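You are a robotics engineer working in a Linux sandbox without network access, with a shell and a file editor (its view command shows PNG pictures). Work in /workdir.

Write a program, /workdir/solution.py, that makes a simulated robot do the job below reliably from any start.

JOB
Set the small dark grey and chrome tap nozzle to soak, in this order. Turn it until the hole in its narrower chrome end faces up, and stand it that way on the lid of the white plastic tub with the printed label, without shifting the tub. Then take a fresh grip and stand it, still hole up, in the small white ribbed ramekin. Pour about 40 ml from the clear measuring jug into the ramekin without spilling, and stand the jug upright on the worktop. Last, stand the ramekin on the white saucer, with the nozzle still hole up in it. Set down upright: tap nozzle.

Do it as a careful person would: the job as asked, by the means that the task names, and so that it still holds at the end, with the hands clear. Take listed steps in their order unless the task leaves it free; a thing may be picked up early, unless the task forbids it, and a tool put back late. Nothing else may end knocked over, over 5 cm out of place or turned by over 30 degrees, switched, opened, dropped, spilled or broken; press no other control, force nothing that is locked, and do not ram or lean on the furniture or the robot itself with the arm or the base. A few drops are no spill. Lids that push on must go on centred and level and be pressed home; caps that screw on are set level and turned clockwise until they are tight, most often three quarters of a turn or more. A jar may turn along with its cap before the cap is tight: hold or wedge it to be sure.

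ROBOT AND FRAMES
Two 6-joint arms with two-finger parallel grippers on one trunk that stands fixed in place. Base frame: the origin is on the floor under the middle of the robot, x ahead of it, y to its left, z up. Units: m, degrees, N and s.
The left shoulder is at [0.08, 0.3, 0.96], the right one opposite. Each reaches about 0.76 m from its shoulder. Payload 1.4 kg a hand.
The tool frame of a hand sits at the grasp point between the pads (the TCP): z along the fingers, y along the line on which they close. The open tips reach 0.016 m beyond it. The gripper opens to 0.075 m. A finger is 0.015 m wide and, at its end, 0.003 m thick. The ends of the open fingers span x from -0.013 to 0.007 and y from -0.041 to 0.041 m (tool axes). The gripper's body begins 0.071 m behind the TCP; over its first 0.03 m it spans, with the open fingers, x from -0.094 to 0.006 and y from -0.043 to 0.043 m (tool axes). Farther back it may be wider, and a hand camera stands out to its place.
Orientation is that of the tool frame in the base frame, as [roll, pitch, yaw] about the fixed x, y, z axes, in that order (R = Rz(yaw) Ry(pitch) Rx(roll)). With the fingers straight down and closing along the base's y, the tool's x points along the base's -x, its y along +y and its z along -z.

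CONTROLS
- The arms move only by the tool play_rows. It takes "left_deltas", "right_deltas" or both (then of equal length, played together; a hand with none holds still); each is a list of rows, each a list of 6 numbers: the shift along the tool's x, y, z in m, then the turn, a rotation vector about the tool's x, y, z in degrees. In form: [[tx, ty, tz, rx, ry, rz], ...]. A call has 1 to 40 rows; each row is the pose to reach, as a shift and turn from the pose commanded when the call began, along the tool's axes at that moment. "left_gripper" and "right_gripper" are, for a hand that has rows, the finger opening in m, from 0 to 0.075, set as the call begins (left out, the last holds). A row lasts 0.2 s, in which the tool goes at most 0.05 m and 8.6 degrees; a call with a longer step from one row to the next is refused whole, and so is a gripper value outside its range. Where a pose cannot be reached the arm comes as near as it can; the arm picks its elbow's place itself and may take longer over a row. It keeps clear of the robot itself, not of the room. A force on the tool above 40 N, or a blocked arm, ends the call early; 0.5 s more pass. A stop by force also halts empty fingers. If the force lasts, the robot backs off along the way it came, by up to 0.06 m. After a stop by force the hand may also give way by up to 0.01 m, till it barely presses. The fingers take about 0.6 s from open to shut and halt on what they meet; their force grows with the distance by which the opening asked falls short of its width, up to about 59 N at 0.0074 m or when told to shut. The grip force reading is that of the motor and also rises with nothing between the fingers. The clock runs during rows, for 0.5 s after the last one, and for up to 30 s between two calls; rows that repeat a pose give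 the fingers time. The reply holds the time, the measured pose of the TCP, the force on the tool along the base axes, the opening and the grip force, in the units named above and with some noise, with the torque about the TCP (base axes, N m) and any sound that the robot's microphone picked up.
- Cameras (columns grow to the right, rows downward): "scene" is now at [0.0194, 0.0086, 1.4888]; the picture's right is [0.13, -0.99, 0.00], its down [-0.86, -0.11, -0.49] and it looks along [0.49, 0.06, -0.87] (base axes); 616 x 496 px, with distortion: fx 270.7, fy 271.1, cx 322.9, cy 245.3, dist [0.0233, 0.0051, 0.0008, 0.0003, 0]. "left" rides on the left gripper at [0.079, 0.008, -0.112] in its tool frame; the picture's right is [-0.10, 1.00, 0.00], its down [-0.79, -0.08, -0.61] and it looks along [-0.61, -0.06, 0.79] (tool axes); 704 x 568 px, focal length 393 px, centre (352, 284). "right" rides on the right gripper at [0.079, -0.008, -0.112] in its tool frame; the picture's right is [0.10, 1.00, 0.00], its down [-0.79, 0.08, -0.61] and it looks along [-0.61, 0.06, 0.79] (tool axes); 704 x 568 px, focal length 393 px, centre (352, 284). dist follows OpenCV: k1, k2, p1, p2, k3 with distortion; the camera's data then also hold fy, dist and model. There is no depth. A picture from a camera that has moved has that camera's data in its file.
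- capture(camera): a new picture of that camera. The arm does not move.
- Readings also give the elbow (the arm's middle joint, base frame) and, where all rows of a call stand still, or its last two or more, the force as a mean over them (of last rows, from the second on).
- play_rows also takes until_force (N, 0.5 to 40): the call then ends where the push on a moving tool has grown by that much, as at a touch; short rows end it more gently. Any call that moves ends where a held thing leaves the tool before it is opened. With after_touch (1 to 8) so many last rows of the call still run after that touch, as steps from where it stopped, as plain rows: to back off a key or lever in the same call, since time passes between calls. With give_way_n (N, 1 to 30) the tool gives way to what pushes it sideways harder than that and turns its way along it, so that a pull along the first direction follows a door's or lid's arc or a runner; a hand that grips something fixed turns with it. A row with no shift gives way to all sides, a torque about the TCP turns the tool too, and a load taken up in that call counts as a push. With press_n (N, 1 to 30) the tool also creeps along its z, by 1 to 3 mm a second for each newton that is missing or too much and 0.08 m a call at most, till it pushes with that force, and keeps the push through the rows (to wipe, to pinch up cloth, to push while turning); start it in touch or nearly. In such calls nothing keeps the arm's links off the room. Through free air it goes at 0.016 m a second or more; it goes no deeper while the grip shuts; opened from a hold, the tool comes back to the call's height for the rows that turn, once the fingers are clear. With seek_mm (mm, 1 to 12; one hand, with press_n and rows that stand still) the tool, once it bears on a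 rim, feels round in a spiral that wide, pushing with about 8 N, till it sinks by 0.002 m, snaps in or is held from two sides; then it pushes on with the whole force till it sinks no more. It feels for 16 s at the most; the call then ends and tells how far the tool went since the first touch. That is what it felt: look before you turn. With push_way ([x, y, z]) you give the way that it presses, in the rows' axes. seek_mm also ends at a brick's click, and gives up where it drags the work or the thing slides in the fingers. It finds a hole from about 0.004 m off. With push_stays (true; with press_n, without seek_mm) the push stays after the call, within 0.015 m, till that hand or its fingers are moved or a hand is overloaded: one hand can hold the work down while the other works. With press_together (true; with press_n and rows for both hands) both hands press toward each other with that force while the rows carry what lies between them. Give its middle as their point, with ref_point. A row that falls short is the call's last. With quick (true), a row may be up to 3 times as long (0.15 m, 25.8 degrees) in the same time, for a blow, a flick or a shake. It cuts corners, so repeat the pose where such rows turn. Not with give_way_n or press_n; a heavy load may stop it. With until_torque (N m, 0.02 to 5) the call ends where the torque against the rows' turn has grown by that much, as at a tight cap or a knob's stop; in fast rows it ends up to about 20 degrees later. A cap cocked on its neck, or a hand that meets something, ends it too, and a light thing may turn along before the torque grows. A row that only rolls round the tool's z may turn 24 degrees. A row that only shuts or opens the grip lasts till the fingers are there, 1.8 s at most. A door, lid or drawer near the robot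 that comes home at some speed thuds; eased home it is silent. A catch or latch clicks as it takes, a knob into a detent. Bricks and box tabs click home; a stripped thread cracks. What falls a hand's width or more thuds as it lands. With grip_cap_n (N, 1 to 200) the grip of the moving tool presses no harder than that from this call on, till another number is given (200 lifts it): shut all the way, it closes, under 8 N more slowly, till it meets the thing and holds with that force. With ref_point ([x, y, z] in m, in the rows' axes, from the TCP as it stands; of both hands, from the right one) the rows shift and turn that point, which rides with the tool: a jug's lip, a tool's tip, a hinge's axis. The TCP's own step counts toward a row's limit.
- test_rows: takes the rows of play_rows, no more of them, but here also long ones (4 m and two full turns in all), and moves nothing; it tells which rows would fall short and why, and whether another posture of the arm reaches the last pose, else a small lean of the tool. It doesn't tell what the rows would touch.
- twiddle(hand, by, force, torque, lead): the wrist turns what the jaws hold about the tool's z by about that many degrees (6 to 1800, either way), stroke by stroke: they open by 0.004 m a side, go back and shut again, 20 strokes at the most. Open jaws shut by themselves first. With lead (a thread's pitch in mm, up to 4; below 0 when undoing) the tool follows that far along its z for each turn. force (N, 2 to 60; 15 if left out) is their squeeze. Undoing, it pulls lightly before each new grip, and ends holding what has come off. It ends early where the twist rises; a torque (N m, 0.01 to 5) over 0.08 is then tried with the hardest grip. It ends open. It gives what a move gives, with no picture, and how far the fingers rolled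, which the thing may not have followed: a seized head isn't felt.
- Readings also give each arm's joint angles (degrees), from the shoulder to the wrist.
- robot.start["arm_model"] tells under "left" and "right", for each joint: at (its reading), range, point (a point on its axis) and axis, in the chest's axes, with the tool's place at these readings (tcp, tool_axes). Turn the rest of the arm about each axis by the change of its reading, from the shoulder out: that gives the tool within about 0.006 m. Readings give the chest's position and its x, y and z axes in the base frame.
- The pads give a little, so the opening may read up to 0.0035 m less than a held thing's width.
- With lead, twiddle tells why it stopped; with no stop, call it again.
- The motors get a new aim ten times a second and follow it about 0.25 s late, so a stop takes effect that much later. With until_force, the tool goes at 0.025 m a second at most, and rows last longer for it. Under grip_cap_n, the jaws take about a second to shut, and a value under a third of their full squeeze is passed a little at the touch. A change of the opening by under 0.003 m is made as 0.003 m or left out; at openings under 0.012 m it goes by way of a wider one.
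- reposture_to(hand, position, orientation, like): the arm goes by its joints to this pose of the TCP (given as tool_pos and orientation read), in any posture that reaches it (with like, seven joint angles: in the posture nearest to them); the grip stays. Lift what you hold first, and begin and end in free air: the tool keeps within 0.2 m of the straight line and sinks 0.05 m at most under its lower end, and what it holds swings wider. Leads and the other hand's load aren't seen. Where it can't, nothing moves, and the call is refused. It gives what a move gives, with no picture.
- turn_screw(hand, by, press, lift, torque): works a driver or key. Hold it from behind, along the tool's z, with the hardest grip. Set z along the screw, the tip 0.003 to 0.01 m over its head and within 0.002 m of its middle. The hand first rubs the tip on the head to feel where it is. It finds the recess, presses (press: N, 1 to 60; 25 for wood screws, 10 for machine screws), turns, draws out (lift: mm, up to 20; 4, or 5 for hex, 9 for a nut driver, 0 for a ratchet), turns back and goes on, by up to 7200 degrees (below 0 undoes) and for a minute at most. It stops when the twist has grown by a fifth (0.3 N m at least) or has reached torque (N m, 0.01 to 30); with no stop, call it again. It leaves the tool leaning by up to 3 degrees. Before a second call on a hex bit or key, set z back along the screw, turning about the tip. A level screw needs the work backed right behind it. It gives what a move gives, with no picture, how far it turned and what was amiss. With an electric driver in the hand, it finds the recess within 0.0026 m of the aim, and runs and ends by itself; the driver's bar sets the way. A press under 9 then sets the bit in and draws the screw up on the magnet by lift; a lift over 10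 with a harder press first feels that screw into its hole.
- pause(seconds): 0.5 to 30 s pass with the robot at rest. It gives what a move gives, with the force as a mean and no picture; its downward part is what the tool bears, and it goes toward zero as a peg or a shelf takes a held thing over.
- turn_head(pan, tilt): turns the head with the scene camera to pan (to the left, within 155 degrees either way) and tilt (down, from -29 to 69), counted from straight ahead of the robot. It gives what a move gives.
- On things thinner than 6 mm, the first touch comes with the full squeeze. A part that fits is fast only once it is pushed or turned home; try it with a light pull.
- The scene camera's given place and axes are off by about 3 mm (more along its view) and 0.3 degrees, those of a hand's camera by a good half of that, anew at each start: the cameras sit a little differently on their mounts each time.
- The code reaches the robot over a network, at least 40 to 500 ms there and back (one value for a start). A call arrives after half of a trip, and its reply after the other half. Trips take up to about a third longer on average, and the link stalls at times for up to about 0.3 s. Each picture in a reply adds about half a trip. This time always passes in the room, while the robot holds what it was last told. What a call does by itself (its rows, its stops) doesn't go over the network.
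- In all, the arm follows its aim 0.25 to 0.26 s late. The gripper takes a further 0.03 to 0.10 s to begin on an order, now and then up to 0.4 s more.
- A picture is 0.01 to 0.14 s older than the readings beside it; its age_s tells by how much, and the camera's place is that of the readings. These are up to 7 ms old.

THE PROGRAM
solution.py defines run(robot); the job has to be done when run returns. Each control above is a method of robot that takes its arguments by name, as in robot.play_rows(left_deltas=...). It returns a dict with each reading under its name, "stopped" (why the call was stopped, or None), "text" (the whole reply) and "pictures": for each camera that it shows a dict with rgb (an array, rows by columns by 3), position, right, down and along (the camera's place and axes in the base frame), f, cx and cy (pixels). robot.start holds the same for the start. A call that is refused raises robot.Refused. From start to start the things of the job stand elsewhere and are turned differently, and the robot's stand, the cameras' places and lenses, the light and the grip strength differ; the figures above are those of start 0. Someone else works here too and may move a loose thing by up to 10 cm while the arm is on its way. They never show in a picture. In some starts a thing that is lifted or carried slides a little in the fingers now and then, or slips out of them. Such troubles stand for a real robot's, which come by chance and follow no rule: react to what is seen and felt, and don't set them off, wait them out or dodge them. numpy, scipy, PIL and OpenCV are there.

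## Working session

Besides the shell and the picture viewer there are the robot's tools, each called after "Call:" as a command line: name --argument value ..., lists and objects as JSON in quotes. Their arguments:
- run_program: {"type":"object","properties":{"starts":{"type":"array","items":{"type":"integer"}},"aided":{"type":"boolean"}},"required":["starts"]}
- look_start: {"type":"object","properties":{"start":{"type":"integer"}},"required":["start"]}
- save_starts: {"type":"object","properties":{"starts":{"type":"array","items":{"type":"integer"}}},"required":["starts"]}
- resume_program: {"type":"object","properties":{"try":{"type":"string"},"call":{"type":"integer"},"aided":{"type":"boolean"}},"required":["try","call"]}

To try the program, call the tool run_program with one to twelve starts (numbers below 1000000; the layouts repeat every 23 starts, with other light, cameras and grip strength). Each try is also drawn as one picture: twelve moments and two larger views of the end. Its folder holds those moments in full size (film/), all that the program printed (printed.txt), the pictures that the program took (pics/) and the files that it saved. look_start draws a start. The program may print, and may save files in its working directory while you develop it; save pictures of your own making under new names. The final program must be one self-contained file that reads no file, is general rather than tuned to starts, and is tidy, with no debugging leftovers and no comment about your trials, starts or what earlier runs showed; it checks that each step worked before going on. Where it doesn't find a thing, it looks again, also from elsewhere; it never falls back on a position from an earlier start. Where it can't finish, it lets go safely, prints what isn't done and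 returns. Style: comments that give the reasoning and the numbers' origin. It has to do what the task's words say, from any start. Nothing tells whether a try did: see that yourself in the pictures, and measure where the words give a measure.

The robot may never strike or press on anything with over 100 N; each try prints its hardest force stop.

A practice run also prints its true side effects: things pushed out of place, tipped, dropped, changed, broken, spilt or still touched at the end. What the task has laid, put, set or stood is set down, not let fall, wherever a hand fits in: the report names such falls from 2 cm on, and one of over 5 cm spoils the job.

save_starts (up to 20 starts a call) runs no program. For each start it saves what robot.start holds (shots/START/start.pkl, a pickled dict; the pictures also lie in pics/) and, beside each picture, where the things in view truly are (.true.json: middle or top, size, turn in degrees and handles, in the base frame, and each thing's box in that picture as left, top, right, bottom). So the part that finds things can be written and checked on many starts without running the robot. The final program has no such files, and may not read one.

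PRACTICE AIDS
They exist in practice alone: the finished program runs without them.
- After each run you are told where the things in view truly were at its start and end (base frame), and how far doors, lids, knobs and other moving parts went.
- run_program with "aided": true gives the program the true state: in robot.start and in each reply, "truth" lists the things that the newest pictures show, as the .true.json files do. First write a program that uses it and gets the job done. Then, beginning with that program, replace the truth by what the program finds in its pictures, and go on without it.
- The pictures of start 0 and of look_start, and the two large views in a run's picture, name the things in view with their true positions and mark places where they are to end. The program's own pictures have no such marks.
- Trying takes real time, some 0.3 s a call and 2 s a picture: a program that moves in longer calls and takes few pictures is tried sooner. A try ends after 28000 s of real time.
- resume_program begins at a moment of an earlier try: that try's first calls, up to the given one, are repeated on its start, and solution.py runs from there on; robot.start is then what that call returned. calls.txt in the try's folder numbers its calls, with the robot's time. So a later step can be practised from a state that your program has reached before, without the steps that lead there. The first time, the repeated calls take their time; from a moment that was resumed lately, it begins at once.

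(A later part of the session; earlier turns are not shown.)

```bash
cd /workdir; cat src/p4_world.py; cat src/p4b_find.py
```

```text
# ---------------------------------------------------------------- where everything is
# The readings of an arm are off by degrees, but in an orderly way: each joint has an offset, the
# arm's foot and its camera sit a little askew. One Kalman filter holds these errors together with
# the places of the things, so that every picture of a white thing also tells where the hand is.

JOINT_SPREAD = np.array([1.0, 1.0, 1.0, 3.0, 1.5, 2.5]) * DEG
JOINT_PLAY = 0.12 * DEG  # how much an offset changes from one posture to the next
SEEN, FOUND = 0.6, 0.75  # the share of an outline that must lie on edges, at a known place and at a new one


def six(length, angle):
    return np.repeat([length, angle], 3)


def loop_normals(uv):
    return across(np.roll(uv, -1, 0) - np.roll(uv, 1, 0))


def outline_of(name, view, pose, camera=None):
    """What to seek of a thing: points in its own frame, their normals, the kind of edge and its least contrast."""
    if name == "jug":  # clear plastic shows little but its rim, as a thin light line
        return JUG_RIM, loop_normals(view.project(carry(pose, JUG_RIM), camera)), "line", 5.0
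    if name in LOOPS:
        loop, kind = LOOPS[name]
        return loop, -loop_normals(view.project(carry(pose, loop), camera)), kind, 8.0
    if name in RINGS:
        points, normals = view.outline(BODIES[name], pose, camera)
        real = (np.abs(points[:, 2] - 0.06) > 0.019) | (name != "tub")  # the hull bridges the lid's overhang
        return points[real], normals[real], "light", 10.0
    if name == "fallen":  # against the dark worktop the nozzle's silhouette is faint, so its band's edges are added
        eye = origin(inverse(pose) @ (view.pose if camera is None else camera))
        arc = level(azimuth_of(eye) + np.linspace(-1.2, 1.2, 16))
        edges = [0.019 * arc + 0.0005 * Z, 0.0195 * arc + 0.0165 * Z]
        normals = [across(np.gradient(view.project(carry(pose, edge), camera), axis=0)) for edge in edges]
        points, outward, _, _ = outline_of("nozzle", view, pose, camera)
        return np.vstack([points, *edges]), np.vstack([outward, *normals]), "either", 4.0
    # The nozzle's cone mirrors its ground, so it counts only where the band is hidden.
    parts = NOZZLE_PARTS[1:] if name == "chrome" else NOZZLE_PARTS[::3]
    whole = sum(view.cover(carry(pose, part[::3]), 0, camera) for part in NOZZLE_PARTS)
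    points, normals = map(np.vstack, zip(*(view.outline(part, pose, camera) for part in parts)))
    outer = sample(whole, view.project(carry(pose, points), camera) + 2 * normals) == 0
    return points[outer], normals[outer], "either", 8.0


class World:
    def __init__(self, mounts):
        self.mounts = mounts  # each hand camera's nominal pose in its tool frame
        spreads = {"scene": six(0.005, 0.4 * DEG)}
        for hand in SIDE:
            spreads[hand, "joints"] = JOINT_SPREAD
            spreads[hand, "foot"] = six(0.008, 0.5 * DEG)
            spreads[hand, "camera"] = six(0.002, 0.2 * DEG)
        for name in BODIES:
            spreads[name] = np.array([0.1, 0.1, 1.0])  # x, y and the turn about the upright
        ends = np.cumsum([len(s) for s in spreads.values()])
        self.slot = {key: np.arange(end - len(s), end) for (key, s), end in zip(spreads.items(), ends)}
        self.x = np.zeros(ends[-1])
        self.covariance = np.diag(np.concatenate(list(spreads.values())) ** 2)
        self.floor = {}  # the height on which each thing stands; held and unfound things have none
        self.host = None  # the white thing that bears the nozzle, if any
        self.lying = True  # whether the nozzle lies on its side
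        self.water = 0.0  # ml in the ramekin
        self.missed = {}  # the place from which each thing last seemed to be gone

    # ---- what the state means

    def foot(self, hand, x):
        return nudge(shift(arm_base(hand)), x[self.slot[hand, "foot"]]) @ shift(-arm_base(hand))

    def arm(self, hand, q, x=None):
        """The true pose of the tool, and the true places of the joints, at the readings q."""
        x = self.x if x is None else x
        tool, joints = forward(hand, q + x[self.slot[hand, "joints"]])
        return self.foot(hand, x) @ tool, carry(self.foot(hand, x), joints)

    def readings_for(self, hand, tool):
        q, slack = backward(hand, inverse(self.foot(hand, self.x)) @ tool)
        return q - self.x[self.slot[hand, "joints"]], slack

    def mount(self, hand, x=None):
        return nudge(self.mounts[hand], (self.x if x is None else x)[self.slot[hand, "camera"]])

    def camera(self, view, x):
        if view.camera == "scene":
            return nudge(view.given, x[self.slot["scene"]])
        return self.arm(view.camera, view.q, x)[0] @ self.mount(view.camera, x)

    def standing(self, name, place):
        """A thing's pose at a place (x, y and its turn)."""
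        place = np.asarray(place)
        pose = shift(place * [1, 1, 0] + self.floor.get(name, WORKTOP) * Z) @ spin(Z, place[..., 2])
        if name != "nozzle" or not self.lying:
            return pose
        if self.host:  # in a dish its band and its thread, 4 cm apart, may ride up the slope
            ends = carry(pose, [-0.02 * X, 0.02 * X])[..., :2] - self.where(self.host)[:2]
            reach = np.linalg.norm(ends, axis=-1) + 0.006  # a round end meets a slope before its middle does
            band, thread = np.moveaxis(np.interp(reach, *zip(*PROFILES[self.host])) - SEATS[self.host], -1, 0)
            pose = raised_by((band + thread) / 2, pose) @ spin(Y, np.arctan2(band - thread, 0.04))
        return pose @ LYING

    def pose(self, name):
        return self.standing(name, self.x[self.slot[name]])

    def features(self, name):
        """The outlines that a thing is known by."""
        if name == "nozzle" and self.host == "ramekin" and not self.lying:
            return ["hole", "chrome"]  # the ramekin's wall hides the band, and drops of water may hide the hole
        if name == "nozzle" and self.host is None and self.lying:
            return ["fallen"]
        if name == "ramekin" and self.floor.get(name, WORKTOP) > WORKTOP:
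            return ["rim"]  # white on the white saucer, only this stands out
        return [name]

    def where(self, name):
        return origin(self.pose(name))

    def put(self, name, place, floor=WORKTOP):
        """Start a thing's place anew, as good to about 2 cm."""
        slot = self.slot[name]
        if name == self.host:  # the nozzle rides along
            self.x[self.slot["nozzle"][:2]] += place[:2] - self.x[slot[:2]]
            self.floor["nozzle"] = floor + SEATS[name]
        self.x[slot[:len(place)]] = place
        self.covariance[slot] = self.covariance[:, slot] = 0
        self.covariance[slot, slot] = np.array([0.02, 0.02, 0.3]) ** 2
        self.floor[name] = floor

    def leave(self, name, pose, floor):
        """A thing has left the hand in this pose."""
        if name == "nozzle":
            self.lying = pose[2, 2] < 0.7
            pose = pose @ inverse(LYING) if self.lying else pose
        self.put(name, [*pose[:2, 3], azimuth_of(pose[:3, 0])], floor)

    def supposing(self, name, floor, **facts):
        """A copy in which a thing stands at the given height, for trying places out."""
        other = copy(self)
        vars(other).update(facts, floor={**self.floor, name: floor})
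        return other

    def loosen(self, key, spread):
        self.covariance[self.slot[key], self.slot[key]] += spread ** 2

    # ---- keeping clear

    def room(self, centres, radii, ignore=()):
        """The least distance of balls (the last stack axis) from the worktop and the things on it."""
        obstacles = [(name, self.where(name)) for name in self.floor if name not in ignore]
        if "jug" in dict(obstacles):
            obstacles += [("handle", p) for p in carry(self.pose("jug"), [-0.058 * X, 0.07 * X, 0.088 * X])]
        distance = centres[..., 2] - WORKTOP + ("worktop" in ignore)
        for name, foot in obstacles:
            offset = centres - foot
            row, column = (np.clip(np.round(v * 1000), 0, 399).astype(int)
                           for v in (offset[..., 2], np.hypot(offset[..., 0], offset[..., 1])))
            distance = np.minimum(distance, DISTANCES[name][row, column])
        return (distance - radii).min(-1)

    def ease(self, hand, tool):
        """How far poses stay within the arm's limits, in radians; a centimetre of reach counts as 10 degrees."""
        q, slack = self.readings_for(hand, tool)
        return np.minimum(np.minimum(q - LOWEST, HIGHEST - q).min(-1), slack * 1000 * DEG)

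    # ---- learning from pictures

    def expect(self, measure):
        """What the numbers measure(x) should be, how they depend on the state, and how sure that is."""
        mean = measure(self.x)
        slope = np.array([(measure(self.x + 1e-5 * e) - mean) / 1e-5 for e in np.eye(len(self.x))]).T
        return mean, slope, slope @ self.covariance @ slope.T + 1e-8 * np.eye(len(mean))

    def absorb(self, expected, fitted, certainty):
        mean, slope, spread = expected
        gain = self.covariance @ slope.T @ np.linalg.inv(spread)
        self.x = self.x + gain @ (fitted - mean)
        self.covariance = self.covariance - gain @ (spread - certainty) @ gain.T

    def see_fingers(self, view, gap):
        """Learn how a camera sits on its hand, from the open fingers before a plain ground."""
        hand = view.camera
        edges = []
        for side in (-1, 1):
            corners = finger(gap, side)
            for a, b, outward, count in ((0, 1, 1, 8), (1, 2, 1, 8), (3, 4, -1, 8), (4, 5, -1, 6), (6, 0, 1, 2)):
                edges.append((corners[a] + np.linspace(0.2, 0.8, count)[:, None] * (corners[b] - corners[a]),
                              outward * side))
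        points = np.vstack([line for line, _ in edges])
        normals = np.vstack([across(np.gradient(view.project(line, self.mounts[hand]), axis=0)) * sign
                             for line, sign in edges])
        trace = Trace("fingers", view, lambda z: view.project(points, nudge(self.mounts[hand], z)), normals, "dark")
        expected = self.expect(lambda x: x[self.slot[hand, "camera"]])
        z, certainty, support = fit(lambda z: [trace], expected[0], expected[2], (20, 14, 9, 5, 3, 3))
        if share(support, "fingers") > SEEN:
            self.absorb(expected, z, certainty)

    def traces(self, view, names, z):
        """The outlines of things for z = (the camera's nudge, then the place of each thing)."""
        camera = nudge(view.pose, z[:6])
        poses = {name: self.pose(name) for name in self.floor}
        poses.update({name: self.standing(name, z[6 + 3 * k:9 + 3 * k]) for k, name in enumerate(names)})
        covers = {name: view.cover(carry(pose, BODIES[name][::4]), 4, camera) for name, pose in poses.items()}
        far = {name: np.linalg.norm(origin(pose) - origin(camera)) for name, pose in poses.items()}
        result = []
        for k, name, feature in ((k, name, f) for k, name in enumerate(names) for f in self.features(name)):
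            points, normals, kind, contrast = outline_of(feature, view, poses[name], camera)
            placed = carry(poses[name], points)
            uv = view.project(placed, camera)
            clear = sample(view.free, uv) > 0
            for other, cover in covers.items():
                if name == "nozzle" and other == self.host:  # what is below the host's rim shows only through it
                    top = carry(poses[other], circle(*RINGS[other][-1]))
                    clear &= (placed[:, 2] > top[0, 2]) | (sample(view.cover(top, -3, camera), uv) > 0)
                elif other == name or (feature, other) == ("rim", "saucer"):
                    continue
                elif far[other] < far[name] or name != "nozzle" and other != "jug":
                    clear &= sample(cover, uv) == 0  # hidden, or light before a light ground

            def pixels(z, k=k, name=name, points=points[clear]):
                return view.project(carry(self.standing(name, z[6 + 3 * k:9 + 3 * k]), points), nudge(view.pose, z[:6]))

            # The shapes are good to 0.8 mm, but the ramekin may stand 3 degrees aslant in the saucer's well.
            within = max(1.3, (0.002 if feature == "rim" else 0.0008) * view.focal[0] / far[name])
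            result.append(Trace(name, view, pixels, normals[clear], kind, contrast, within))
        return result

    def shown(self, view, name, camera):
        """The share of a thing's top edge that a camera could make out, in one pose or in each of several."""
        top = carry(self.pose(name), TOP_EDGES[name])
        sight = origin(camera) - top.mean(0)
        # A flat view shows a rim as a mere line, which will do only for a solid thing close by.
        close = np.linalg.norm(sight, axis=-1) < {"jug": 0.0, "nozzle": np.inf}.get(name, 0.2)
        return sample(view.free, view.project(top, camera)).mean(-1) * (close | (unit(sight)[..., 2] > 0.3))

    def in_view(self, view, name):
        return view.in_front(carry(self.pose(name), TOP_EDGES[name])) and self.shown(view, name, view.pose) > 0.2

    def aim(self, view, names):
        """A first guess at a hand camera's nudge: the turn about the wrist that suits the edges best."""
        smooth = blur(np.log(view.grey + 20), 3)
        slopes = np.dstack([np.gradient(smooth, axis=1), np.gradient(smooth, axis=0)])
        slopes *= cv2.erode(view.free, np.ones((9, 9), np.uint8))[..., None]
        outlines = [view.outline(BODIES[name], self.pose(name)) for name in names]
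        points = np.vstack([carry(self.pose(name), p[::3]) for name, (p, _) in zip(names, outlines)])
        normals = np.vstack([n[::3] for _, n in outlines])
        steps = np.arange(-8, 8.1, 1.0) * DEG
        turns = np.stack(grid(steps, steps, steps), -1)
        poses = turn(turns, origin(self.arm(view.camera, view.q)[0] @ shift(-WRIST_TO_TCP))) @ view.pose
        score = np.clip(-(sample(slopes, view.project(points, poses)) * normals).sum(-1), -0.06, 0.06).sum(-1)
        score *= np.exp(-0.5 * (turns ** 2).sum(1) / (12 * DEG) ** 2)
        return difference(poses[score.argmax()], view.pose)

    def match(self, view, names, nudged, slack, reaches):
        """Fit the camera and the named things, each allowed to lie off its place by a further `slack`."""
        def measure(x):
            return np.concatenate([difference(self.camera(view, x), view.pose)] + [x[self.slot[n]] for n in names])

        mean, _, spread = expected = self.expect(measure)
        spread = spread + np.diag([0] * 6 + [slack ** 2] * 3 * len(names))
        start = np.append(nudged, mean[6:])
        z, certainty, support = fit(lambda z: self.traces(view, names, z), start, spread, reaches, mean)
        return expected, z, certainty, support

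    def see(self, view, also=None):
        """Learn from the white things in a picture, and from one more.

        Returns, for each of them that enough is in view of, whether it is where it should be.
        """
        if view.camera != "scene":
            self.loosen((view.camera, "joints"), JOINT_PLAY)
        view.pose = self.camera(view, self.x)
        names = [name for name in self.floor if (name in RINGS or name == also) and self.in_view(view, name)]
        if not names:
            return {}
        spread = self.expect(lambda x: difference(self.camera(view, x), view.pose))[2]
        unsure = np.trace(spread[3:, 3:]) > (1.5 * DEG) ** 2
        nudged = self.aim(view, [name for name in names if name in RINGS] or names) if unsure else np.zeros(6)

        # First let each thing go where its edges are, so that one that was moved can't mislead.
        (mean, _, _), z, certainty, support = self.match(view, names, nudged, 0 if unsure else 0.01, (20, 12, 7, 4, 3))
        seen = []
        for k, name in enumerate(names):
            place = slice(6 + 3 * k, 8 + 3 * k)
            moved = np.linalg.norm(z[place] - mean[place]) > 0.004 + 2 * np.sqrt(np.trace(certainty[place, place]))
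            if share(support, name, 50 if moved else 20) > (FOUND if moved else SEEN):
                seen.append(name)
                if moved:
                    self.put(name, z[6 + 3 * k:9 + 3 * k], self.floor[name])
        if seen:
            expected, z, certainty, closer = self.match(view, seen, z[:6], 0.0, (12, 6, 3, 3))
            seen = [name for name in seen if share(closer, name) > SEEN]
        if seen:
            self.absorb(expected, z, certainty)
            view.pose = self.camera(view, self.x)
        return {name: name in seen for name in support if name in seen or support[name][0] >= 30}


# ---------------------------------------------------------------- finding things
# An outline is swept over many places for a rough score; the best few are then fitted properly.

def places_about(middle, half, step):
    """A level grid of places; `half` is its half width, or a pair of them."""
    x, y = grid(*(np.arange(-h, h + step / 2, step) for h in np.broadcast_to(half, 2)))
    return middle + np.column_stack([x, y, 0 * x])


def pixel_size(view, point):
    return np.linalg.norm(point - origin(view.pose)) / view.focal[0]


def slopes(view, sigma):
    """Steps in brightness as a field of gradients, scaled so that a doubling gives about 0.3."""
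    smooth = blur(np.log(view.grey + 20), sigma) * sigma
    return np.dstack([np.gradient(smooth, axis=1), np.gradient(smooth, axis=0)]) * view.free[..., None]


def ridges(view, sigma):
    """Thin light lines as a field that gives their strength when dotted with squares(normal)."""
    down, right = np.gradient(blur(np.log(view.grey + 20), sigma))
    field = -sigma ** 2 * np.dstack([np.gradient(right, axis=1), np.gradient(right, axis=0), np.gradient(down, axis=0)])
    return field * (view.free / (1 + (sigma * np.hypot(down, right) / 0.06) ** 2))[..., None]  # a step is no line


def squares(normals):
    x, y = np.moveaxis(normals, -1, 0)
    return np.stack([x * x, 2 * x * y, y * y], -1)


def sweep(view, field, points, weights, poses, cap, shape=np.positive):
    """The mean response of an outline in each pose; the cap keeps a few strong edges from winning."""
    responses = ((sample(field, view.project(carry(chunk, points))) * weights).sum(-1)
                 for chunk in np.array_split(poses, len(poses) // 10000 + 1))
    return np.concatenate([np.clip(shape(response) / cap, -1, 1).mean(-1) for response in responses])


def peaks(places, score, count, apart):
    score, found = score.copy(), []
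    for _ in range(count):
        found.append(places[score.argmax()])
        score[np.linalg.norm(places - found[-1], axis=1) < apart] = -np.inf
    return found


def find_white(world, view, name, middle, half):
    """Seek a white thing about a point, and at that point's height. Returns its place, or None."""
    step = 0.004
    places = places_about(middle, half, step)
    for other in set(world.floor) & set(RINGS) - {name}:
        if world.floor[other] == middle[2]:  # it can't stand inside another
            apart = RINGS[name][0][0] + RINGS[other][0][0] - 0.01
            places = places[np.linalg.norm(places - world.where(other), axis=1) > apart]
    world = world.supposing(name, middle[2])
    top = circle(*RINGS[name][-1], 32)
    field = slopes(view, max(1.2, 0.7 * step / pixel_size(view, middle)))
    score = sweep(view, field, top, loop_normals(view.project(top + middle)), shift(places), 0.2)
    best = FOUND, None
    for place in peaks(places, score, 6, 0.02):
        if not view.in_front(top + place):
            continue
        start = np.append(np.zeros(6), place)
        spread = np.diag(np.append(six(0.002, 0.1 * DEG), [0.01] * 3) ** 2)
        z, _, support = fit(lambda z: world.traces(view, [name], z), start, spread, (8, 5, 3, 3))
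        if share(support, name, 26) > best[0]:
            best = share(support, name, 26), z[6:8]
    return best[1]


def glints(world, view):
    """How much of each pixel's surroundings is as full of small edges as chrome is."""
    busy = blur((np.linalg.norm(slopes(view, 1.0), axis=-1) > 0.06).astype(np.float32), 2)
    for name in set(world.floor) - {"nozzle"}:  # ribs and print are busy too, but chrome may lie before them
        busy *= 1 - 0.5 * view.cover(carry(world.pose(name), BODIES[name][::4]), 3)
    return busy


def shine(view, busy, pose, poses):
    """How busy the nozzle's cone and thread are, and how calm its band and its ground, in poses near a given one."""
    eye = azimuth_of(origin(inverse(pose) @ view.pose))
    front, flanks = np.linspace(-0.8, 0.8, 5), np.array([-90, 90]) * DEG
    patches = [(0.6, front, [(0.018, 0.021), (0.017, 0.026), (0.015, 0.031), (0.013, 0.036), (0.013, 0.041)]),
               (0.3, front, [(0.016, 0.046), (0.016, 0.05), (0.016, 0.054)]),
               (-0.5, front, [(0.02, 0.006), (0.02, 0.01)]),
               (-0.5, flanks, [(0.027, 0.004), (0.027, 0.014), (0.025, 0.026), (0.023, 0.038), (0.024, 0.05)])]
    total = 0.0
    for weight, sides, rings in patches:
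        points = np.vstack([radius * level(eye + sides) + height * Z for radius, height in rings])
        total = total + weight * sample(busy, view.project(carry(poses, points))).mean(-1)
    return total


def find_nozzle(world, view, host, middle, half, lying):
    """Seek the nozzle about a point of what bears it. Returns how well it fits best, from 0 to 1, and where."""
    step = 0.002
    places = places_about(middle, half, step) * [1, 1, 0]
    if host:
        places = places[np.linalg.norm((places - middle)[:, :2], axis=1) <= half]
    else:
        places = places[world.room(places[:, None] + (WORKTOP + 0.019) * Z, 0.012, ["nozzle", "worktop"]) > 0]
    if not len(places):
        return 0.0, None
    field = slopes(view, max(1.0, 0.6 * step / pixel_size(view, middle)))
    world = world.supposing("nozzle", middle[2], host=host, lying=lying)
    fallen = "fallen" in world.features("nozzle")  # then its outline alone tells too little
    busy = glints(world, view) if fallen else None

    def rough(angle, places):
        pose = world.standing("nozzle", np.append(places[:, :2].mean(0), angle))
        poses = world.standing("nozzle", places + angle * Z)
        score = shine(view, busy, pose, poses) if fallen else 0.0
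        for feature in world.features("nozzle"):
            points, normals, kind, _ = outline_of(feature, view, pose)
            every = slice(None, None, len(points) // 40 + 1)
            shape = {"either": np.abs, "light": np.negative, "dark": np.positive}[kind]
            score = score + sweep(view, field, points[every], normals[every], poses, 0.1, shape)
        return score

    turns = np.arange(-180, 180, 10) * DEG if lying else np.zeros(1)
    # A turn counts as the way that it moves the nozzle's ends.
    trials = np.vstack([np.hstack([places[:, :2], np.tile(0.02 * level(a)[:2], (len(places), 1))]) for a in turns])
    best, white = (0.0, None), np.percentile(view.grey[view.free > 0], 95)
    for trial in peaks(trials, np.concatenate([rough(angle, places) for angle in turns]), 6, 0.008):
        start = np.concatenate([np.zeros(6), trial[:2], [azimuth_of(trial[2:])]])
        spread = np.diag(np.append(six(0.0005, 0.05 * DEG), [0.004, 0.004, 0.15]) ** 2)
        z, _, _ = fit(lambda z: world.traces(view, ["nozzle"], z), start, spread, (6, 4, 3, 3))
        if fallen:  # scaled to match: the nozzle gives 1.05 and more, a spoon 1.0, gleams up to 0.9
            fits = rough(z[8], z[None, 6:] * [1, 1, 0])[0] / 2
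        else:
            fits = max(trace.share(z, 36) for trace in world.traces(view, ["nozzle"], z))
        # The lines of an empty white vessel may fit as well, but the nozzle is under half as bright.
        part = NOZZLE_PARTS[-1] if "hole" in world.features("nozzle") else BODIES["nozzle"]
        inside = view.grey[view.cover(carry(world.standing("nozzle", z[6:]), part[::4])) & view.free > 0]
        if fits > best[0] and np.sum(inside < 0.7 * white) > 0.5 * len(inside):
            best = fits, z[6:]
    return best


# For each load: the point that it swings about, how far (in m and radians) it lies off by the mere
# give of the pads, and the steps in which larger slides and swings are sought.
PLAY = {"nozzle": (0.047 * Z, six(0.002, 1.2 * DEG), six(0.004, 7 * DEG)),
        "ramekin": (None, six(0.002, 3 * DEG), six(0.004, 5 * DEG)),
        "jug": (None, six(0.002, 1.2 * DEG), six(0.005, 4 * DEG))}


def fit_hold(view, tool, name, hold, enough=FOUND):
    """How a load really sits in the tool frame, by a picture; as `hold` says if that shows nothing better.

    The load can only slide and swing in the pads' plane. That is tried if not enough of it fits about where it was.
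    """
    view = copy(view)
    view.free = view.with_loads
    pivot, give, steps = PLAY[name]
    pivot = shift(np.zeros(3) if pivot is None else carry(hold, [pivot])[0])

    def moved(z):
        return nudge(pivot, z) @ inverse(pivot) @ hold

    def trace(feature, z):
        points, normals, kind, contrast = outline_of(feature, view, tool @ moved(z))
        clear = sample(view.free, view.project(carry(tool @ moved(z), points))) > 0
        return Trace(name, view, lambda z: view.project(carry(tool @ moved(z), points[clear])), normals[clear],
                     "either" if kind == "light" else kind, contrast, 1.5 if name == "jug" else 2.0)

    def traces(z):
        hole = name == "nozzle" and origin(inverse(tool @ moved(z)) @ view.pose)[2] > NOZZLE_LENGTH + 0.04
        return [trace(feature, z) for feature in [name] + ["hole"] * bool(hole)]

    def fitted(counts):
        z, _, support = fit(traces, counts * steps, np.diag(give ** 2), (14, 9, 6, 4, 3)[name != "ramekin":])
        return share(support, name, 50) - 0.03 * np.linalg.norm(counts), z  # among equals the nearest wins

    fits, z = fitted(np.zeros(6))
    if DEBUG and enough > .5: print('  hold', name, z[:3] * 1e3, z[3:] / DEG, round(fits, 2))
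    if fits < enough:
        tries = np.stack(grid(range(-3, 4), [0], range(-3, 4), [0], range(-2, 3), [0]), -1)
        fits, z = max(map(fitted, tries), key=lambda result: result[0])
        if DEBUG: print('  hold wide', z[:3] * 1e3, z[3:] / DEG, round(fits, 2))
    return moved(z * (fits > 0.55))


DEBUG = True


def find_jug(world, view, middle, half):
    """Seek the jug by its rim. Returns its best place, the share of the rim that fits, and that of the spout."""
    step = 0.0025
    places = places_about(middle, half, step)
    field = ridges(view, max(0.9, 0.6 * step / pixel_size(view, middle + JUG_HEIGHT * Z)))
    for name in set(world.floor) & set(RINGS):  # white rims would outshine it
        field *= 1 - view.cover(carry(world.pose(name), BODIES[name][::4]), 3)[..., None]
        places = places[np.linalg.norm((places - world.where(name))[:, :2], axis=1) > JUG_FOOT + RINGS[name][0][0]]
    ring = circle(JUG_RADIUS, JUG_HEIGHT, 48)
    score = sweep(view, field, ring, squares(loop_normals(view.project(ring + middle))), shift(places), 0.02)

    def lines(poses, points):
        uv = view.project(carry(poses, points))
        normals = across(np.gradient(uv, axis=1).reshape(-1, 2)).reshape(uv.shape)
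        return np.clip((sample(field, uv) * squares(normals)).sum(-1), -0.03, 0.03).mean(-1)

    turns = np.arange(-180, 180, 4) * DEG
    spout = JUG_RIM[np.abs(AROUND) < 1.3 * SPOUT_WIDTH]
    spread = np.diag(np.append(six(0.0005, 0.05 * DEG), [0.004, 0.004, 0.1]) ** 2)
    best = None, 0.0, 0.0
    for place in peaks(places, score, 6, 0.015):
        # The spout is where the line bulges out, and where it is missing from the circle.
        poses = shift(place) @ spin(Z, turns)
        votes = lines(poses, spout) - lines(poses, unit(spout * [1, 1, 0]) * JUG_RADIUS + JUG_HEIGHT * Z)
        for heading in peaks(level(turns), votes, 2, 0.5):
            start = np.concatenate([np.zeros(6), place[:2], [azimuth_of(heading)]])
            z, _, support = fit(lambda z: world.traces(view, ["jug"], z), start, spread, (5, 3, 3))
            if share(support, "jug", 80) > best[1]:
                pose = world.standing("jug", z[6:])
                uv = view.project(carry(pose, spout))
                offset, strength = view.edges(uv, across(np.gradient(uv, axis=0)), 3, "line")
                best = z[6:], share(support, "jug", 80), np.mean((np.abs(offset) < 1.5) & (strength > 5))
    return best
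```

```bash
cd /workdir; cat src/p6_nozzle.py; sed -n 1,120p src/p3_shapes.py
```

```text
# ---------------------------------------------------------------- keeping track of the white things

WORK_AREA = np.array([0.6, -0.05, WORKTOP]), (0.3, 0.52)  # middle and half widths of the worktop within reach
MOVED = 0.13  # someone may shift a thing by 10 cm


def seat(world, name):
    """The middle of the surface on which a white thing bears another."""
    return world.where(name) + SEATS[name] * Z


def seek(world, view, name, middle, half):
    """Take a white thing's place from a picture. Tells whether it was found."""
    place = find_white(world, view, name, middle, half)
    if place is not None:
        world.put(name, place, middle[2])
    return place is not None


def glance(rig, lost=()):
    """Look with the head, and follow up the white things that seem moved, but for those already given up as lost."""
    world, view = rig.world, rig.view("scene")
    seen = world.see(view)
    for name in seen:
        if not seen[name] and name not in lost:
            seek(world, view, name, world.where(name), MOVED)
    return view, seen


def survey(rig, names):
    """Seek white things with the head, the idle arms being out of its view."""
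    world = rig.world
    for hand in set(SIDE) - set(rig.held):
        rig.park(hand)
    for pan, tilt in ((0, 52), (-15, 44), (15, 44)):
        rig.call("turn_head", pan=pan, tilt=tilt)
        view, seen = glance(rig, names)
        names = [name for name in names if not seen.get(name)]
        for name in names:
            world.floor.pop(name, None)
        names = [name for name in names if not seek(world, view, name, *WORK_AREA)]
        world.see(view)
        if not names:
            return
    if names != ["ramekin"] or "saucer" not in world.floor:
        raise Trouble("can't find the " + " or the ".join(names))
    world.put("ramekin", world.where("saucer")[:2], seat(world, "saucer")[2])  # there it shows only from close by


def spot(rig, view, name):
    """Whether a picture shows a white thing, at its place or moved from it."""
    world = rig.world
    if world.see(view).get(name):
        return True
    regions = [(world.where(name) * [1, 1, 0] + WORKTOP * Z, MOVED)]
    if name == "ramekin" and "saucer" in world.floor:
        regions.append((seat(world, "saucer"), 0.03))
    return any(seek(world, view, name, *region) and world.see(view).get(name) for region in regions)


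def visit(rig, hand, name, distance=0.25, pitch=25 * DEG):
    """Have a close look at a white thing, wherever it is by now. Returns the picture."""
    for _ in range(3):
        before = rig.world.where(name)
        view = rig.look(hand, before + RINGS[name][-1][1] / 2 * Z, distance, pitch)
        if not spot(rig, view, name):
            survey(rig, [name])
        elif np.linalg.norm(rig.world.where(name) - before) < 0.04:
            return view
    raise Trouble(f"can't get a clear view of the {name}")


def prepare(rig):
    """Clear the head's view, find the vessels, and learn how each camera sits."""
    for hand in SIDE:
        rig.play(hand, np.linspace(rig.q(hand), rig.tipped_back(hand, rig.q(hand), ALOFT), 9), BRISK, OPEN)
        rig.park(hand)
    survey(rig, ["bowl", "saucer", "tub", "ramekin"])  # the large ones first: they could pass for a small one
    for hand in SIDE:
        rig.world.see_fingers(View(hand, rig.call("capture", camera=hand)["pictures"][hand]), rig.gap(hand))
    orient(rig, "left")
    sight_jug(rig, "left")


def orient(rig, hand):
    """Learn an arm's errors from a wide view: among several things, one that was moved can't mislead."""
    world = rig.world
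    slot = world.slot[hand, "joints"]
    for distance in (0.38, 0.44, 0.34):
        if world.covariance[slot[3], slot[3]] < (1.5 * DEG) ** 2:
            return
        names = ["tub", "saucer", "bowl" if hand == "right" else "ramekin"]
        world.see(rig.look(hand, np.mean([world.where(name) for name in names], 0), distance, 30 * DEG))


def step_aside(rig, hand, view, name):
    """Shift the hand to where its camera sees a thing past the fingers and their load. Tells whether it could."""
    offsets = 0.04 * np.stack(grid(range(-4, 5), range(-4, 5), range(3)), -1)
    lengths = np.linalg.norm(offsets, axis=1)
    shown = rig.world.shown(view, name, shift(offsets) @ view.pose)
    ways = shift(offsets[:, None] * np.linspace(0, 1, 7)[:, None]) @ rig.tool(hand)
    comfort = rig.comfort(hand, ways, rig.gap(hand), 0.03, load=rig.held.get(hand))
    able = (comfort >= np.minimum(comfort[:, :1] - 0.03, 0.6)).all(-1) & (lengths > 0.05) & (shown > 0)
    if DEBUG: k = np.argmax(np.where(able, np.minimum(shown, 0.7) - 2 * lengths, -np.inf)); print('   aside', offsets[k], shown[k], able.sum())
    if able.any():
        rig.follow(hand, ways[np.argmax(np.where(able, np.minimum(shown, 0.7) - 2 * lengths, -np.inf))])
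    return able.any()


def in_place(rig, hand, name, steps=2):
    """Check that nobody has moved a thing that the hand is about to touch.

    The hand looks, then the head. If neither sees it there, the hand steps aside, as it may hide it.
    """
    world = rig.world
    before, way, verdicts = world.where(name), [], []

    def look(camera):
        view = rig.view(camera)
        seen = world.see(view, name)
        if seen.get(name) is False and "fallen" in world.features(name):  # its glint tells more than its edges
            seen[name] = find_nozzle(world, view, None, np.append(before[:2], WORKTOP), 0.004, True)[0] > 0.45
        verdicts.extend(seen[thing] for thing in (name, name == "nozzle" and world.host) if thing in seen)
        if DEBUG and (not any(verdicts) or way or camera != hand): print('  confirm', name, camera, len(way), seen, (world.where(name) - before)[:2] * 1e3)
        return view

    while True:
        view = look(hand)
        if not any(verdicts):
            look("scene")
        here = rig.tool(hand)
        if any(verdicts) or len(way) == steps or not step_aside(rig, hand, view, name):
            break
        way.append(here)
    # What seemed gone from this very place before, and yet was found here again, is only hard to make out.
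    faint = np.linalg.norm(world.missed.get(name, np.inf) - before) < 0.01
    if verdicts and not any(verdicts) and not faint or np.linalg.norm(world.where(name) - before) > 0.015:
        world.missed[name] = before
        return False
    for pose in reversed(way):
        rig.slide(hand, pose)
    return True  # or it was hidden all along: then only the touch will tell


def reach_for(rig, hand, name, grip, gap, back):
    """Bring the open hand to a grip on a thing; back(distance, pose) tells the way that it comes."""
    world = rig.world
    rig.travel(hand, back(0.05, world.pose(name) @ grip), gap=gap)
    if not in_place(rig, hand, name):
        raise Trouble(f"the {name} is not where it was")
    for distance in (0.03, 0.0):
        goal = back(distance, world.pose(name) @ grip)
        rig.slide(hand, goal, GENTLE)
        rig.settle(hand, goal, tries=2)
        if np.linalg.norm(origin(goal) - origin(rig.tool(hand))) > 0.008:
            raise Trouble(f"something keeps the hand from the {name}")
    if DEBUG: d = difference(goal, rig.tool(hand)); print('  at', d[:3] * 1e3, d[3:] / DEG, world.pose(name)[:3, 3], SHOW(name))


def put_back(rig, hand):
    """Set a load down where it was taken, or on the nearest free spot if something stands there by now."""
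    name, hold = rig.held[hand]
    place, floor = rig.taken[hand][:2]
    if name == "nozzle":
        rig.travel(hand, drawn_back(0.04, place @ inverse(hold)), CALM)
    else:
        offsets = places_about(np.zeros(3), 0.08, 0.01)
        places = shift(offsets) @ place
        comfort = rig.comfort(hand, places @ inverse(hold), HANDLE_GAP, 0.015, ["worktop"], (name, hold))
        place = places[np.argmax(np.minimum(comfort, 0.6) - 3 * np.linalg.norm(offsets, axis=1))]
        rig.ferry(hand, raised_by(CARRIED, place))
    rig.set_down(hand, place, floor)


# ---------------------------------------------------------------- the nozzle

NOZZLE_GAP = 0.044  # 6 mm to spare on each side of the thread
THREAD = shift(0.047 * Z)  # where the pads take the nozzle
LEEWAY = {"bowl": 0.026, "ramekin": 0.021, "tub": 0.04, "saucer": 0.056}  # how far off each one's middle it can rest


def nozzle_grip(around, pitch, roll, lying):
    """A grip on the thread, in the nozzle's frame."""
    # A dish lets the tips reach only 6 mm past a lying nozzle's axis. A standing one is taken twice as deep.
    return THREAD @ pointing(around, pitch, roll) @ shift([0, 0, -0.01] if lying else [0.003, 0, -0.004])


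def peer(rig, hand, point, distance):
    """Look down at a point of the worktop, from where the vessels hide least. Returns the picture, or None."""
    world = rig.world
    poses, cost = rig.vantages(hand, point + 0.02 * Z, distance, -10 * DEG)
    comfort = rig.comfort(hand, poses, OPEN, 0.07)
    if comfort.max() < 0.5:
        return None
    sight = origin(poses @ world.mounts[hand]) - point
    hidden = 0.04 - world.room(point + np.linspace(0.1, 0.7, 9)[:, None] * sight[:, None], 0.0, ["nozzle", "worktop"])
    rig.travel(hand, poses[np.argmin(cost + 10 * np.maximum(0.5 - comfort, 0) + 30 * np.maximum(hidden, 0))], gap=OPEN)
    view = rig.view(hand)
    world.see(view)
    return view


def nozzle_views(rig, hand):
    """Pictures of where the nozzle may be, the nearest to its last place first.

    Each comes with what would bear the nozzle there, and with the middle and half width of the region.
    """
    world = rig.world
    last = world.where("nozzle" if "nozzle" in world.floor else "bowl")
    tiles = places_about(last * [1, 1, 0] + WORKTOP * Z, 0.42, 0.14)
    tiles = tiles[(np.abs(tiles - WORK_AREA[0])[:, :2] < WORK_AREA[1]).all(1)]
    tiles = tiles[tiles[:, 0] < 0.7]  # farther out the hand could not point down at it
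    # The third number counts as that much nearer: what bore the nozzle last comes first, and vessels before worktop.
    regions = [(host, seat(world, host), 1.0 if host == world.host else 0.05) for host in RINGS]
    regions += [(None, tile, -0.01) for tile in tiles]
    for host, middle, _ in sorted(regions, key=lambda region: np.linalg.norm((region[1] - last)[:2]) - region[2]):
        if host:
            for distance, pitch in ((0.22, 20 * DEG), (0.2, 2 * DEG)):
                view = visit(rig, hand, host, distance, pitch)
                yield view, host, seat(world, host), LEEWAY[host]
        elif view := peer(rig, hand, middle, 0.27):
            yield view, None, middle, 0.09
            # Its band may be hidden or in shadow, but the chrome glints: by about 0.8, as little else does.
            spots = places_about(middle, 0.16, 0.004)
            busy = sample(blur(glints(world, view), 8), view.project(spots + 0.02 * Z))
            if busy.max() > 0.72 and (view := peer(rig, hand, spots[busy.argmax()], 0.24)):
                yield view, None, spots[busy.argmax()], 0.05


def locate_nozzle(rig, hand):
    """Find the nozzle, and whether it stands or lies."""
    world = rig.world

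    def credit(host, place, lying):
        """A worse fit will do for what is known already, the more so once drops may break up its outline."""
        if place is None or not host or (host, lying) != (world.host, world.lying):
            return 0.0
        return 0.22 if world.water and np.linalg.norm(place[:2] - world.where("nozzle")[:2]) < 0.01 else 0.07

    def best_fit(view, host, middle, half):
        found = [(*find_nozzle(world, view, host, middle, half, lying), lying) for lying in (False, True)]
        if DEBUG: print('nozzle', host, middle, [(round(f[0], 2), f[1]) for f in found], SHOW('nozzle'))
        return max(((fits + credit(host, place, lying), place, lying) for fits, place, lying in found),
                   key=lambda entry: entry[0])

    for view, host, middle, half in nozzle_views(rig, hand):
        fits, place, lying = best_fit(view, host, middle, half)
        found = fits > 0.67  # right fits reach 0.74 and more, those in the wrong attitude 0.65 at most
        if host is None and fits > 0.47:  # gleams on the worktop may pass for it, but they don't stay put
            middle = np.append(place[:2], WORKTOP)
            view = peer(rig, hand, middle, 0.19) or view
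            fits, place, lying = best_fit(view, None, middle, 0.03)
            found = fits > 0.535 and np.linalg.norm(place[:2] - middle[:2]) < 0.01
        if found:
            world.host, world.lying = host, lying
            world.put("nozzle", place, middle[2])
            world.see(view, "nozzle")
            return
    raise Trouble("can't find the nozzle")


def standing_poses(rig, hand, point, grips, leans=(0, 3, 6)):
    """For each grip that points along x, the best tool pose to stand the nozzle at a point, and its comfort."""
    # The nozzle may lean a little as it is let go, if that eases the wrist: it topples only from 35 degrees.
    sides, leans = grid(np.arange(-180, 180, 6) * DEG, np.array(leans) * DEG)
    feet = raised_by(0.018 * np.sin(np.abs(leans)), shift(point) @ spin(Z, sides))
    poses = feet @ spin(Y, leans) @ grips[:, None]
    ways = np.stack([poses, raised_by(0.05, poses), drawn_back(0.03, poses)], -3)
    comfort = np.minimum(rig.comfort(hand, ways[..., 1:, :, :], NOZZLE_GAP, 0.02, ["nozzle"]).min(-1),
                         rig.comfort(hand, poses, NOZZLE_GAP, 0.008, ["nozzle"]))
    aside = np.abs(wrap(sides - azimuth_of(point - arm_base(hand))))
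    best = np.argmax(comfort - 0.1 * aside - 3 * np.abs(leans), -1)
    return poses[np.arange(len(best)), best], comfort[np.arange(len(best)), best]


def nozzle_comfort(rig, hand, poses, gap, host=None):
    """How well the open hand can come to the nozzle in each of these poses."""
    ways = drawn_back([0, 0.025, 0.05], poses[..., None, :, :])
    if host:  # a dish leaves little room
        return rig.comfort(hand, ways, gap, 0.004, ["nozzle"]).min(-1)
    # Beside a vessel its thin rim could pass between the hand's balls, unless these keep 4 mm away.
    return 1.5 * rig.comfort(hand, ways, gap, 0.012, ["nozzle"]).min(-1) - 0.5


def plan_nozzle(rig, hand, point):
    """A grip that suits both taking the nozzle and standing it at a point.

    Returns its comfort, the grip to come with, and the grip as it will be once the jaws have shut.
    """
    world = rig.world
    # In the bowl the hand can only slant with its slim camera side toward the wall, hence both rolls.
    pitch, roll = grid(np.arange(40, 96, 5) * DEG, [0, np.pi]) if world.lying else grid(np.arange(20, 61, 5) * DEG, [0])
    stand = standing_poses(rig, hand, point, nozzle_grip(0 * pitch, pitch, roll, world.lying))[1]
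    if world.lying:  # the jaws turn it into line as they shut, so the hand may come a little askew
        around, skew = grid(np.arange(-42, 43, 3) * DEG, np.array([0, -10, 10]) * DEG)
    else:
        around, skew = grid(np.arange(-180, 180, 10) * DEG, [0.0])
    nozzle = world.pose("nozzle")
    grips = nozzle_grip(around, pitch[:, None], roll[:, None], world.lying)
    poses = spin(Z, skew, origin(nozzle @ THREAD)) @ nozzle @ grips
    take = nozzle_comfort(rig, hand, poses, NOZZLE_GAP, world.host)
    aside = around if world.lying else wrap(azimuth_of(poses[..., :3, 2]) - azimuth_of(origin(nozzle) - arm_base(hand)))
    cost = np.abs(skew) + 0.1 * np.abs(aside) + 0.2 * np.abs(pitch - 35 * DEG)[:, None]
    comfort = np.minimum(take, stand[:, None])
    k, n = np.unravel_index(np.argmax(comfort - cost), cost.shape)
    if DEBUG: print('plan', pitch[k] / DEG, roll[k] / DEG, around[n] / DEG, skew[n] / DEG, take[k, n], stand[k])
    return comfort[k, n], inverse(nozzle) @ poses[k, n], grips[k, n]


def lying_places(rig, hand):
    """Where the nozzle could be laid for a good grip on its thread: (host, its height, poses, their merits)."""
    world = rig.world
    spots = places_about(WORK_AREA[0] - 0.1 * X, (0.08, 0.3), 0.04)  # off the front edge and the clutter
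    spots = spots[world.room(spots[:, None], 0.05, ["nozzle", "worktop"]) > 0]
    around, pitch, roll = grid(np.array([-20, 0, 20]) * DEG, np.array([55, 70]) * DEG, [0, np.pi])
    for host, cost in (("bowl", 0.0), (None, 0.1), ("tub", 0.5)):  # off the tub's lid it might roll
        points = seat(world, host)[None] if host else spots
        places = (shift(points)[:, None] @ spin(Z, np.arange(-180, 180, 15) * DEG) @ LYING).reshape(-1, 4, 4)
        later = nozzle_comfort(rig, hand, places[:, None] @ nozzle_grip(around, pitch, roll, True), NOZZLE_GAP, host)
        good = later.max(-1) > 0.5
        if good.any():
            far = np.linalg.norm(origin(places[good]) - world.where("nozzle"), axis=1)
            yield host, points[0, 2], places[good], -cost - far


def free_nozzle(rig, hand):
    """Lay a nozzle anew that lies too awkwardly to be stood up, taking it by its thread, its band or its two ends."""
    world = rig.world
    nozzle = world.pose("nozzle")
    ways = [(height, width, pitch, roll) for height, width in ((0.047, 0.032), (0.01, 0.04))
            for pitch in np.arange(50, 131, 10) * DEG for roll in (0, np.pi)]
    ways += [(NOZZLE_LENGTH / 2, NOZZLE_LENGTH, np.pi / 2, roll) for roll in (-np.pi / 2, np.pi / 2)]
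    around, skew = grid(np.arange(-60, 61, 10) * DEG, np.arange(-30, 31, 15) * DEG)
    targets, plans = list(lying_places(rig, hand)), []
    for height, width, pitch, roll in ways:
        pads = shift(height * Z)
        grips = pads @ pointing(around, pitch, roll) @ shift(-0.01 * Z)
        poses = spin(Z, skew, origin(nozzle @ pads)) @ nozzle @ grips
        take = nozzle_comfort(rig, hand, poses, width + 0.012, world.host)
        take = np.where(take > 0.1, take - 0.2 * np.abs(around) - np.abs(skew), -np.inf)
        k = take.argmax()
        for host, floor, places, merits in targets * bool(np.isfinite(take[k])):
            rolled = places @ spin(Z, np.arange(-40, 41, 20) * DEG - around[k])[:, None]  # it is round, after all
            put = nozzle_comfort(rig, hand, rolled @ grips[k], width + 0.016, host)
            put = np.where(put > 0.1, put + merits, -np.inf)
            plans.append((take[k] + put.max(), inverse(nozzle) @ poses[k], grips[k], width,
                          rolled.reshape(-1, 4, 4)[put.argmax()], floor, host))
    if not any(np.isfinite(plan[0]) for plan in plans):
        raise Trouble("no grip on the nozzle can be reached")
    _, grip, aligned, width, place, floor, host = max(plans, key=lambda plan: plan[0])
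    if DEBUG: print('free', width, host, origin(place), place[:3, 2])
    reach_for(rig, hand, "nozzle", grip, width + 0.012, drawn_back)
    rig.take(hand, "nozzle", (width - 0.005, width + 0.004), 40, inverse(aligned))
    world.host = None
    rig.withdraw(hand, 0.04)
    rig.travel(hand, drawn_back(0.04, place @ aligned), CALM)
    if host and not in_place(rig, hand, host):
        raise Trouble(f"the {host} is not where it was")
    rig.set_down(hand, place, floor)
    world.host = host


def stand_nozzle(rig, target):
    """Take the nozzle from where it is, and stand it hole up on the tub or in the ramekin."""
    world, hand = rig.world, "right"
    rig.park("left")
    orient(rig, hand)
    visit(rig, hand, target)
    locate_nozzle(rig, hand)
    if world.lying and target != "tub":  # the grip that turns it up would not fit into the ramekin
        stand_nozzle(rig, "tub")
    comfort, grip, aligned = plan_nozzle(rig, hand, seat(world, target))
    if comfort < 0.1 and world.lying:
        free_nozzle(rig, hand)
        locate_nozzle(rig, hand)
        comfort, grip, aligned = plan_nozzle(rig, hand, seat(world, target))
    if comfort < 0.1:
        raise Trouble("no grip on the nozzle can be reached")
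    reach_for(rig, hand, "nozzle", grip, NOZZLE_GAP, drawn_back)
    rig.take(hand, "nozzle", (0.028, 0.035), 40, inverse(aligned))
    world.host = None
    rig.withdraw(hand, 0.04) if world.lying else rig.lift(hand, 0.03)

    def standing():
        grip = inverse(rig.held[hand][1])
        grip = spin(Z, -azimuth_of(grip[:3, 2])) @ grip
        return standing_poses(rig, hand, seat(world, target), grip[None], range(-15, 16, 3))[0][0]

    for _ in range(3):
        rig.travel(hand, raised_by(0.05, standing()), CALM)
        if in_place(rig, hand, target):
            break
        if not spot(rig, rig.view("scene"), target):
            visit(rig, hand, target)
    else:
        raise Trouble(f"the {target} won't stay put")
    rig.check_hold(hand, rig.view(hand))
    if DEBUG: print('  est', origin(rig.load(hand) @ shift(0.029 * Z)), angle_between(rig.load(hand)[:3, 2], Z) / DEG, SHOW('nozzle'))
    rig.set_down(hand, standing() @ rig.held[hand][1], seat(world, target)[2])
    if DEBUG: print('left', SHOW('nozzle', target))
    locate_nozzle(rig, hand)
    if world.host != target or world.lying:
        raise Trouble("the nozzle didn't stay standing")


def keep_nozzle_up(rig):
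    """See that the nozzle stands hole up in the ramekin, and stand it there again if not."""
    locate_nozzle(rig, "right")
    if rig.world.host != "ramekin" or rig.world.lying:
        stand_nozzle(rig, "ramekin")
# ---------------------------------------------------------------- shapes
# Sizes were measured by fitting outlines to close pictures of the things and of the hand.

WORKTOP = 0.85

# The white things, as (radius, height) rings of their silhouettes; the last ring is the top edge.
RINGS = {
    "bowl": [(0.0349, 0.0), (0.0603, 0.0318), (0.0949, 0.083), (0.0945, 0.0845)],
    "tub": [(0.0411, 0.0007), (0.0473, 0.0797), (0.0479, 0.0924), (0.0468, 0.0941)],
    "ramekin": [(0.0429, 0.0009), (0.0452, 0.0438), (0.0449, 0.0453)],
    "saucer": [(0.0752, 0.0183), (0.0747, 0.0195)],
}
BODIES = {name: solid(rings) for name, rings in RINGS.items()}

# The jug's frame has x toward the handle. Its rim is a circle that bulges out into the spout.
JUG_HEIGHT, JUG_RADIUS, JUG_FOOT, SPOUT, SPOUT_WIDTH = 0.144, 0.0584, 0.049, 0.0118, 17.3 * DEG
AROUND = np.arange(-180, 180, 3) * DEG
JUG_RIM = (level(AROUND + np.pi) * (JUG_RADIUS + SPOUT * np.exp(-(AROUND / SPOUT_WIDTH) ** 2))[:, None]
           + JUG_HEIGHT * Z)
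LIP = np.array([-JUG_RADIUS - SPOUT, 0.0, JUG_HEIGHT])
HANDLE = np.array([(0.07, 0, 0.134), (0.085, 0, 0.132)] + [(0.094, 0, z) for z in np.arange(0.04, 0.125, 0.016)])

# The nozzle's frame has z from the middle of the grey spray face to the hole. Its convex parts are
# the grey band, the chrome cone and neck, and the thread.
NOZZLE_PARTS = [solid(rings) for rings in (
    [(0.0183, 0.0), (0.0198, 0.0015), (0.0198, 0.016), (0.0192, 0.0165)],
    [(0.0185, 0.0165), (0.0185, 0.021), (0.0128, 0.036)],
    [(0.0128, 0.036), (0.0128, 0.043)],
    [(0.0145, 0.0425), (0.016, 0.0435), (0.016, 0.056), (0.015, 0.057)])]
NOZZLE_LENGTH = 0.057
LOOPS = {"hole": (circle(0.0099, NOZZLE_LENGTH, 40), "dark"), "rim": (circle(0.0452, 0.0445, 60), "light")}
LYING = shift(0.0187 * Z) @ spin(Y, 95.5 * DEG) @ shift(-0.029 * Z)  # resting on its band and its thread
RAMEKIN_INSIDE = 0.038
SEATS = {"bowl": 0.007, "tub": 0.095, "ramekin": 0.008, "saucer": 0.006}  # how high each bears a thing

BODIES["nozzle"] = np.vstack(NOZZLE_PARTS)
BODIES["jug"] = np.vstack([circle(JUG_FOOT, 0.0), JUG_RIM])
TOP_EDGES = {name: body[-120::5] for name, body in BODIES.items()}

# A finger's corners in the tool frame, y counted outward from its pad: the outer edge from the
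# tip to the shoulder, the inner edge from the tip to the root, and the tip's other corner.
FINGER = np.array([(0.0061, 0.0025, 0.0159), (0.0082, 0.0061, -0.0138), (0.0079, 0.0201, -0.0468),
                   (-0.005, 0.0, 0.0163), (-0.0263, 0.0003, -0.0098), (-0.0535, 0.0025, -0.0395),
                   (0.0052, 0.0, 0.016)])
FINGER_ROOT = np.array([(0.008, 0.0, -0.071), (0.008, 0.024, -0.071),
                        (-0.07, 0.0, -0.071), (-0.07, 0.024, -0.071)])
PALM = np.stack(grid([-0.094, 0.004], [-0.046, 0.046], [-0.1, -0.064]), -1)
OPEN = 0.075


def finger(gap, side, corners=FINGER):
    return (corners + gap / 2 * Y) * [1, side, 1]


def hand_parts(gap):
    """The convex parts of a hand that its camera sees."""
    return [PALM] + [finger(gap, side, np.vstack([FINGER, FINGER_ROOT])) for side in (-1, 1)]


# ---- for keeping clear: things are what lies under a profile, the robot and its load are balls

def distance_table(profile):
    """Signed distance from a round thing, by millimetres of height (rows) and of radius (columns)."""
    inside = np.zeros((400, 400), np.uint8)
    corners = [(0, 0)] + profile + [(profile[-1][0], 0)]
    cv2.fillPoly(inside, [np.round(np.array(corners) * 1000).astype(np.int32)], 1)
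    outward, inward = (cv2.distanceTransform(m, cv2.DIST_L2, cv2.DIST_MASK_PRECISE) for m in (1 - inside, inside))
    return (outward - inward) / 1000


PROFILES = {
    "bowl": [(0, 0.007), (0.029, 0.007), (0.056, 0.033), (0.091, 0.085), (0.095, 0.085)],
    "tub": [(0, 0.095), (0.048, 0.095)],
    "ramekin": [(0, 0.008), (0.036, 0.008), (0.04, 0.046), (0.045, 0.046)],
    "saucer": [(0, 0.006), (0.04, 0.007), (0.075, 0.02)],
    "jug": [(0, 0.04), (0.05, 0.04), (0.057, 0.145), (0.06, 0.145)],
    "handle": [(0, 0.14), (0.013, 0.14)],
    "nozzle": [(0, NOZZLE_LENGTH), (0.017, NOZZLE_LENGTH), (0.017, 0.025), (0.02, 0.02)],
}
DISTANCES = {name: distance_table(profile) for name, profile in PROFILES.items()}


def balls(centres, radius):
    centres = np.reshape(centres, (-1, 3))
    return np.column_stack([centres, np.full(len(centres), radius)])


def hand_balls(gap):
    """A hand as balls (x, y, z, radius) in the tool frame: fingers, palm, motor, camera and its stalk."""
    z = np.linspace(0.016, -0.064, 11)
    thickness = np.interp(-z, [-0.016, 0.014, 0.047, 0.064], [0.003, 0.007, 0.02, 0.022])
    back = np.linspace(-0.006, -0.094, 11)  # the hollow back of a finger counts as filled
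    front = np.full(len(z), 0.007)
    sections = [(front, 0 * z), (front, thickness), (back, 0 * z), (back, thickness), ((back + front) / 2, thickness)]
    skin = np.vstack([np.column_stack([x, y, z]) for x, y in sections])
    return np.vstack([balls([finger(gap, side, skin) for side in (-1, 1)], 0.0),
                      balls(np.stack(grid([-0.078, -0.044, -0.01], [-0.028, 0, 0.028], [-0.087]), -1), 0.018),
                      balls([(-0.044, 0, -0.125)], 0.034), balls([(-0.083, 0, -0.113)], 0.018),
                      balls([(0.086, -0.008, -0.118), (0.086, 0.008, -0.118)], 0.018),
                      balls([(x, 0, -0.121) for x in (0.0, 0.02, 0.04, 0.06)], 0.008)])


def arm_balls(joints):
    """The forearm and the wrist as balls, from the places of their joints."""
    elbow, forearm_end, wrist = np.moveaxis(joints, -2, 0)
    centres = [elbow + part * (forearm_end - elbow) for part in (0, 0.25, 0.5, 0.75, 1)] + [wrist]
    return np.stack(centres, -2), np.full(6, 0.042)


LOADS = {
    "nozzle": np.vstack([balls(circle(0.017, 0.003, 8), 0.003), balls([(0, 0, 0.042)], 0.016)]),
    "ramekin": balls([circle(0.04, z, 16) for z in (0.005, 0.04)], 0.005),
    "jug": np.vstack([balls([circle(np.interp(z, [0, JUG_HEIGHT], [JUG_FOOT, JUG_RADIUS]) - 0.003, z, 16)
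                             for z in np.linspace(0.003, JUG_HEIGHT - 0.003, 6)], 0.003),
                      balls(LIP, 0.001), balls(HANDLE, 0.01)]),
}
# Weight (N) and height of the middle of weight, as reckoned from how far each makes an arm sag.
WEIGHTS = {"nozzle": (0.5, 0.025), "ramekin": (2.5, 0.02), "jug": (3.0, 0.045)}
```

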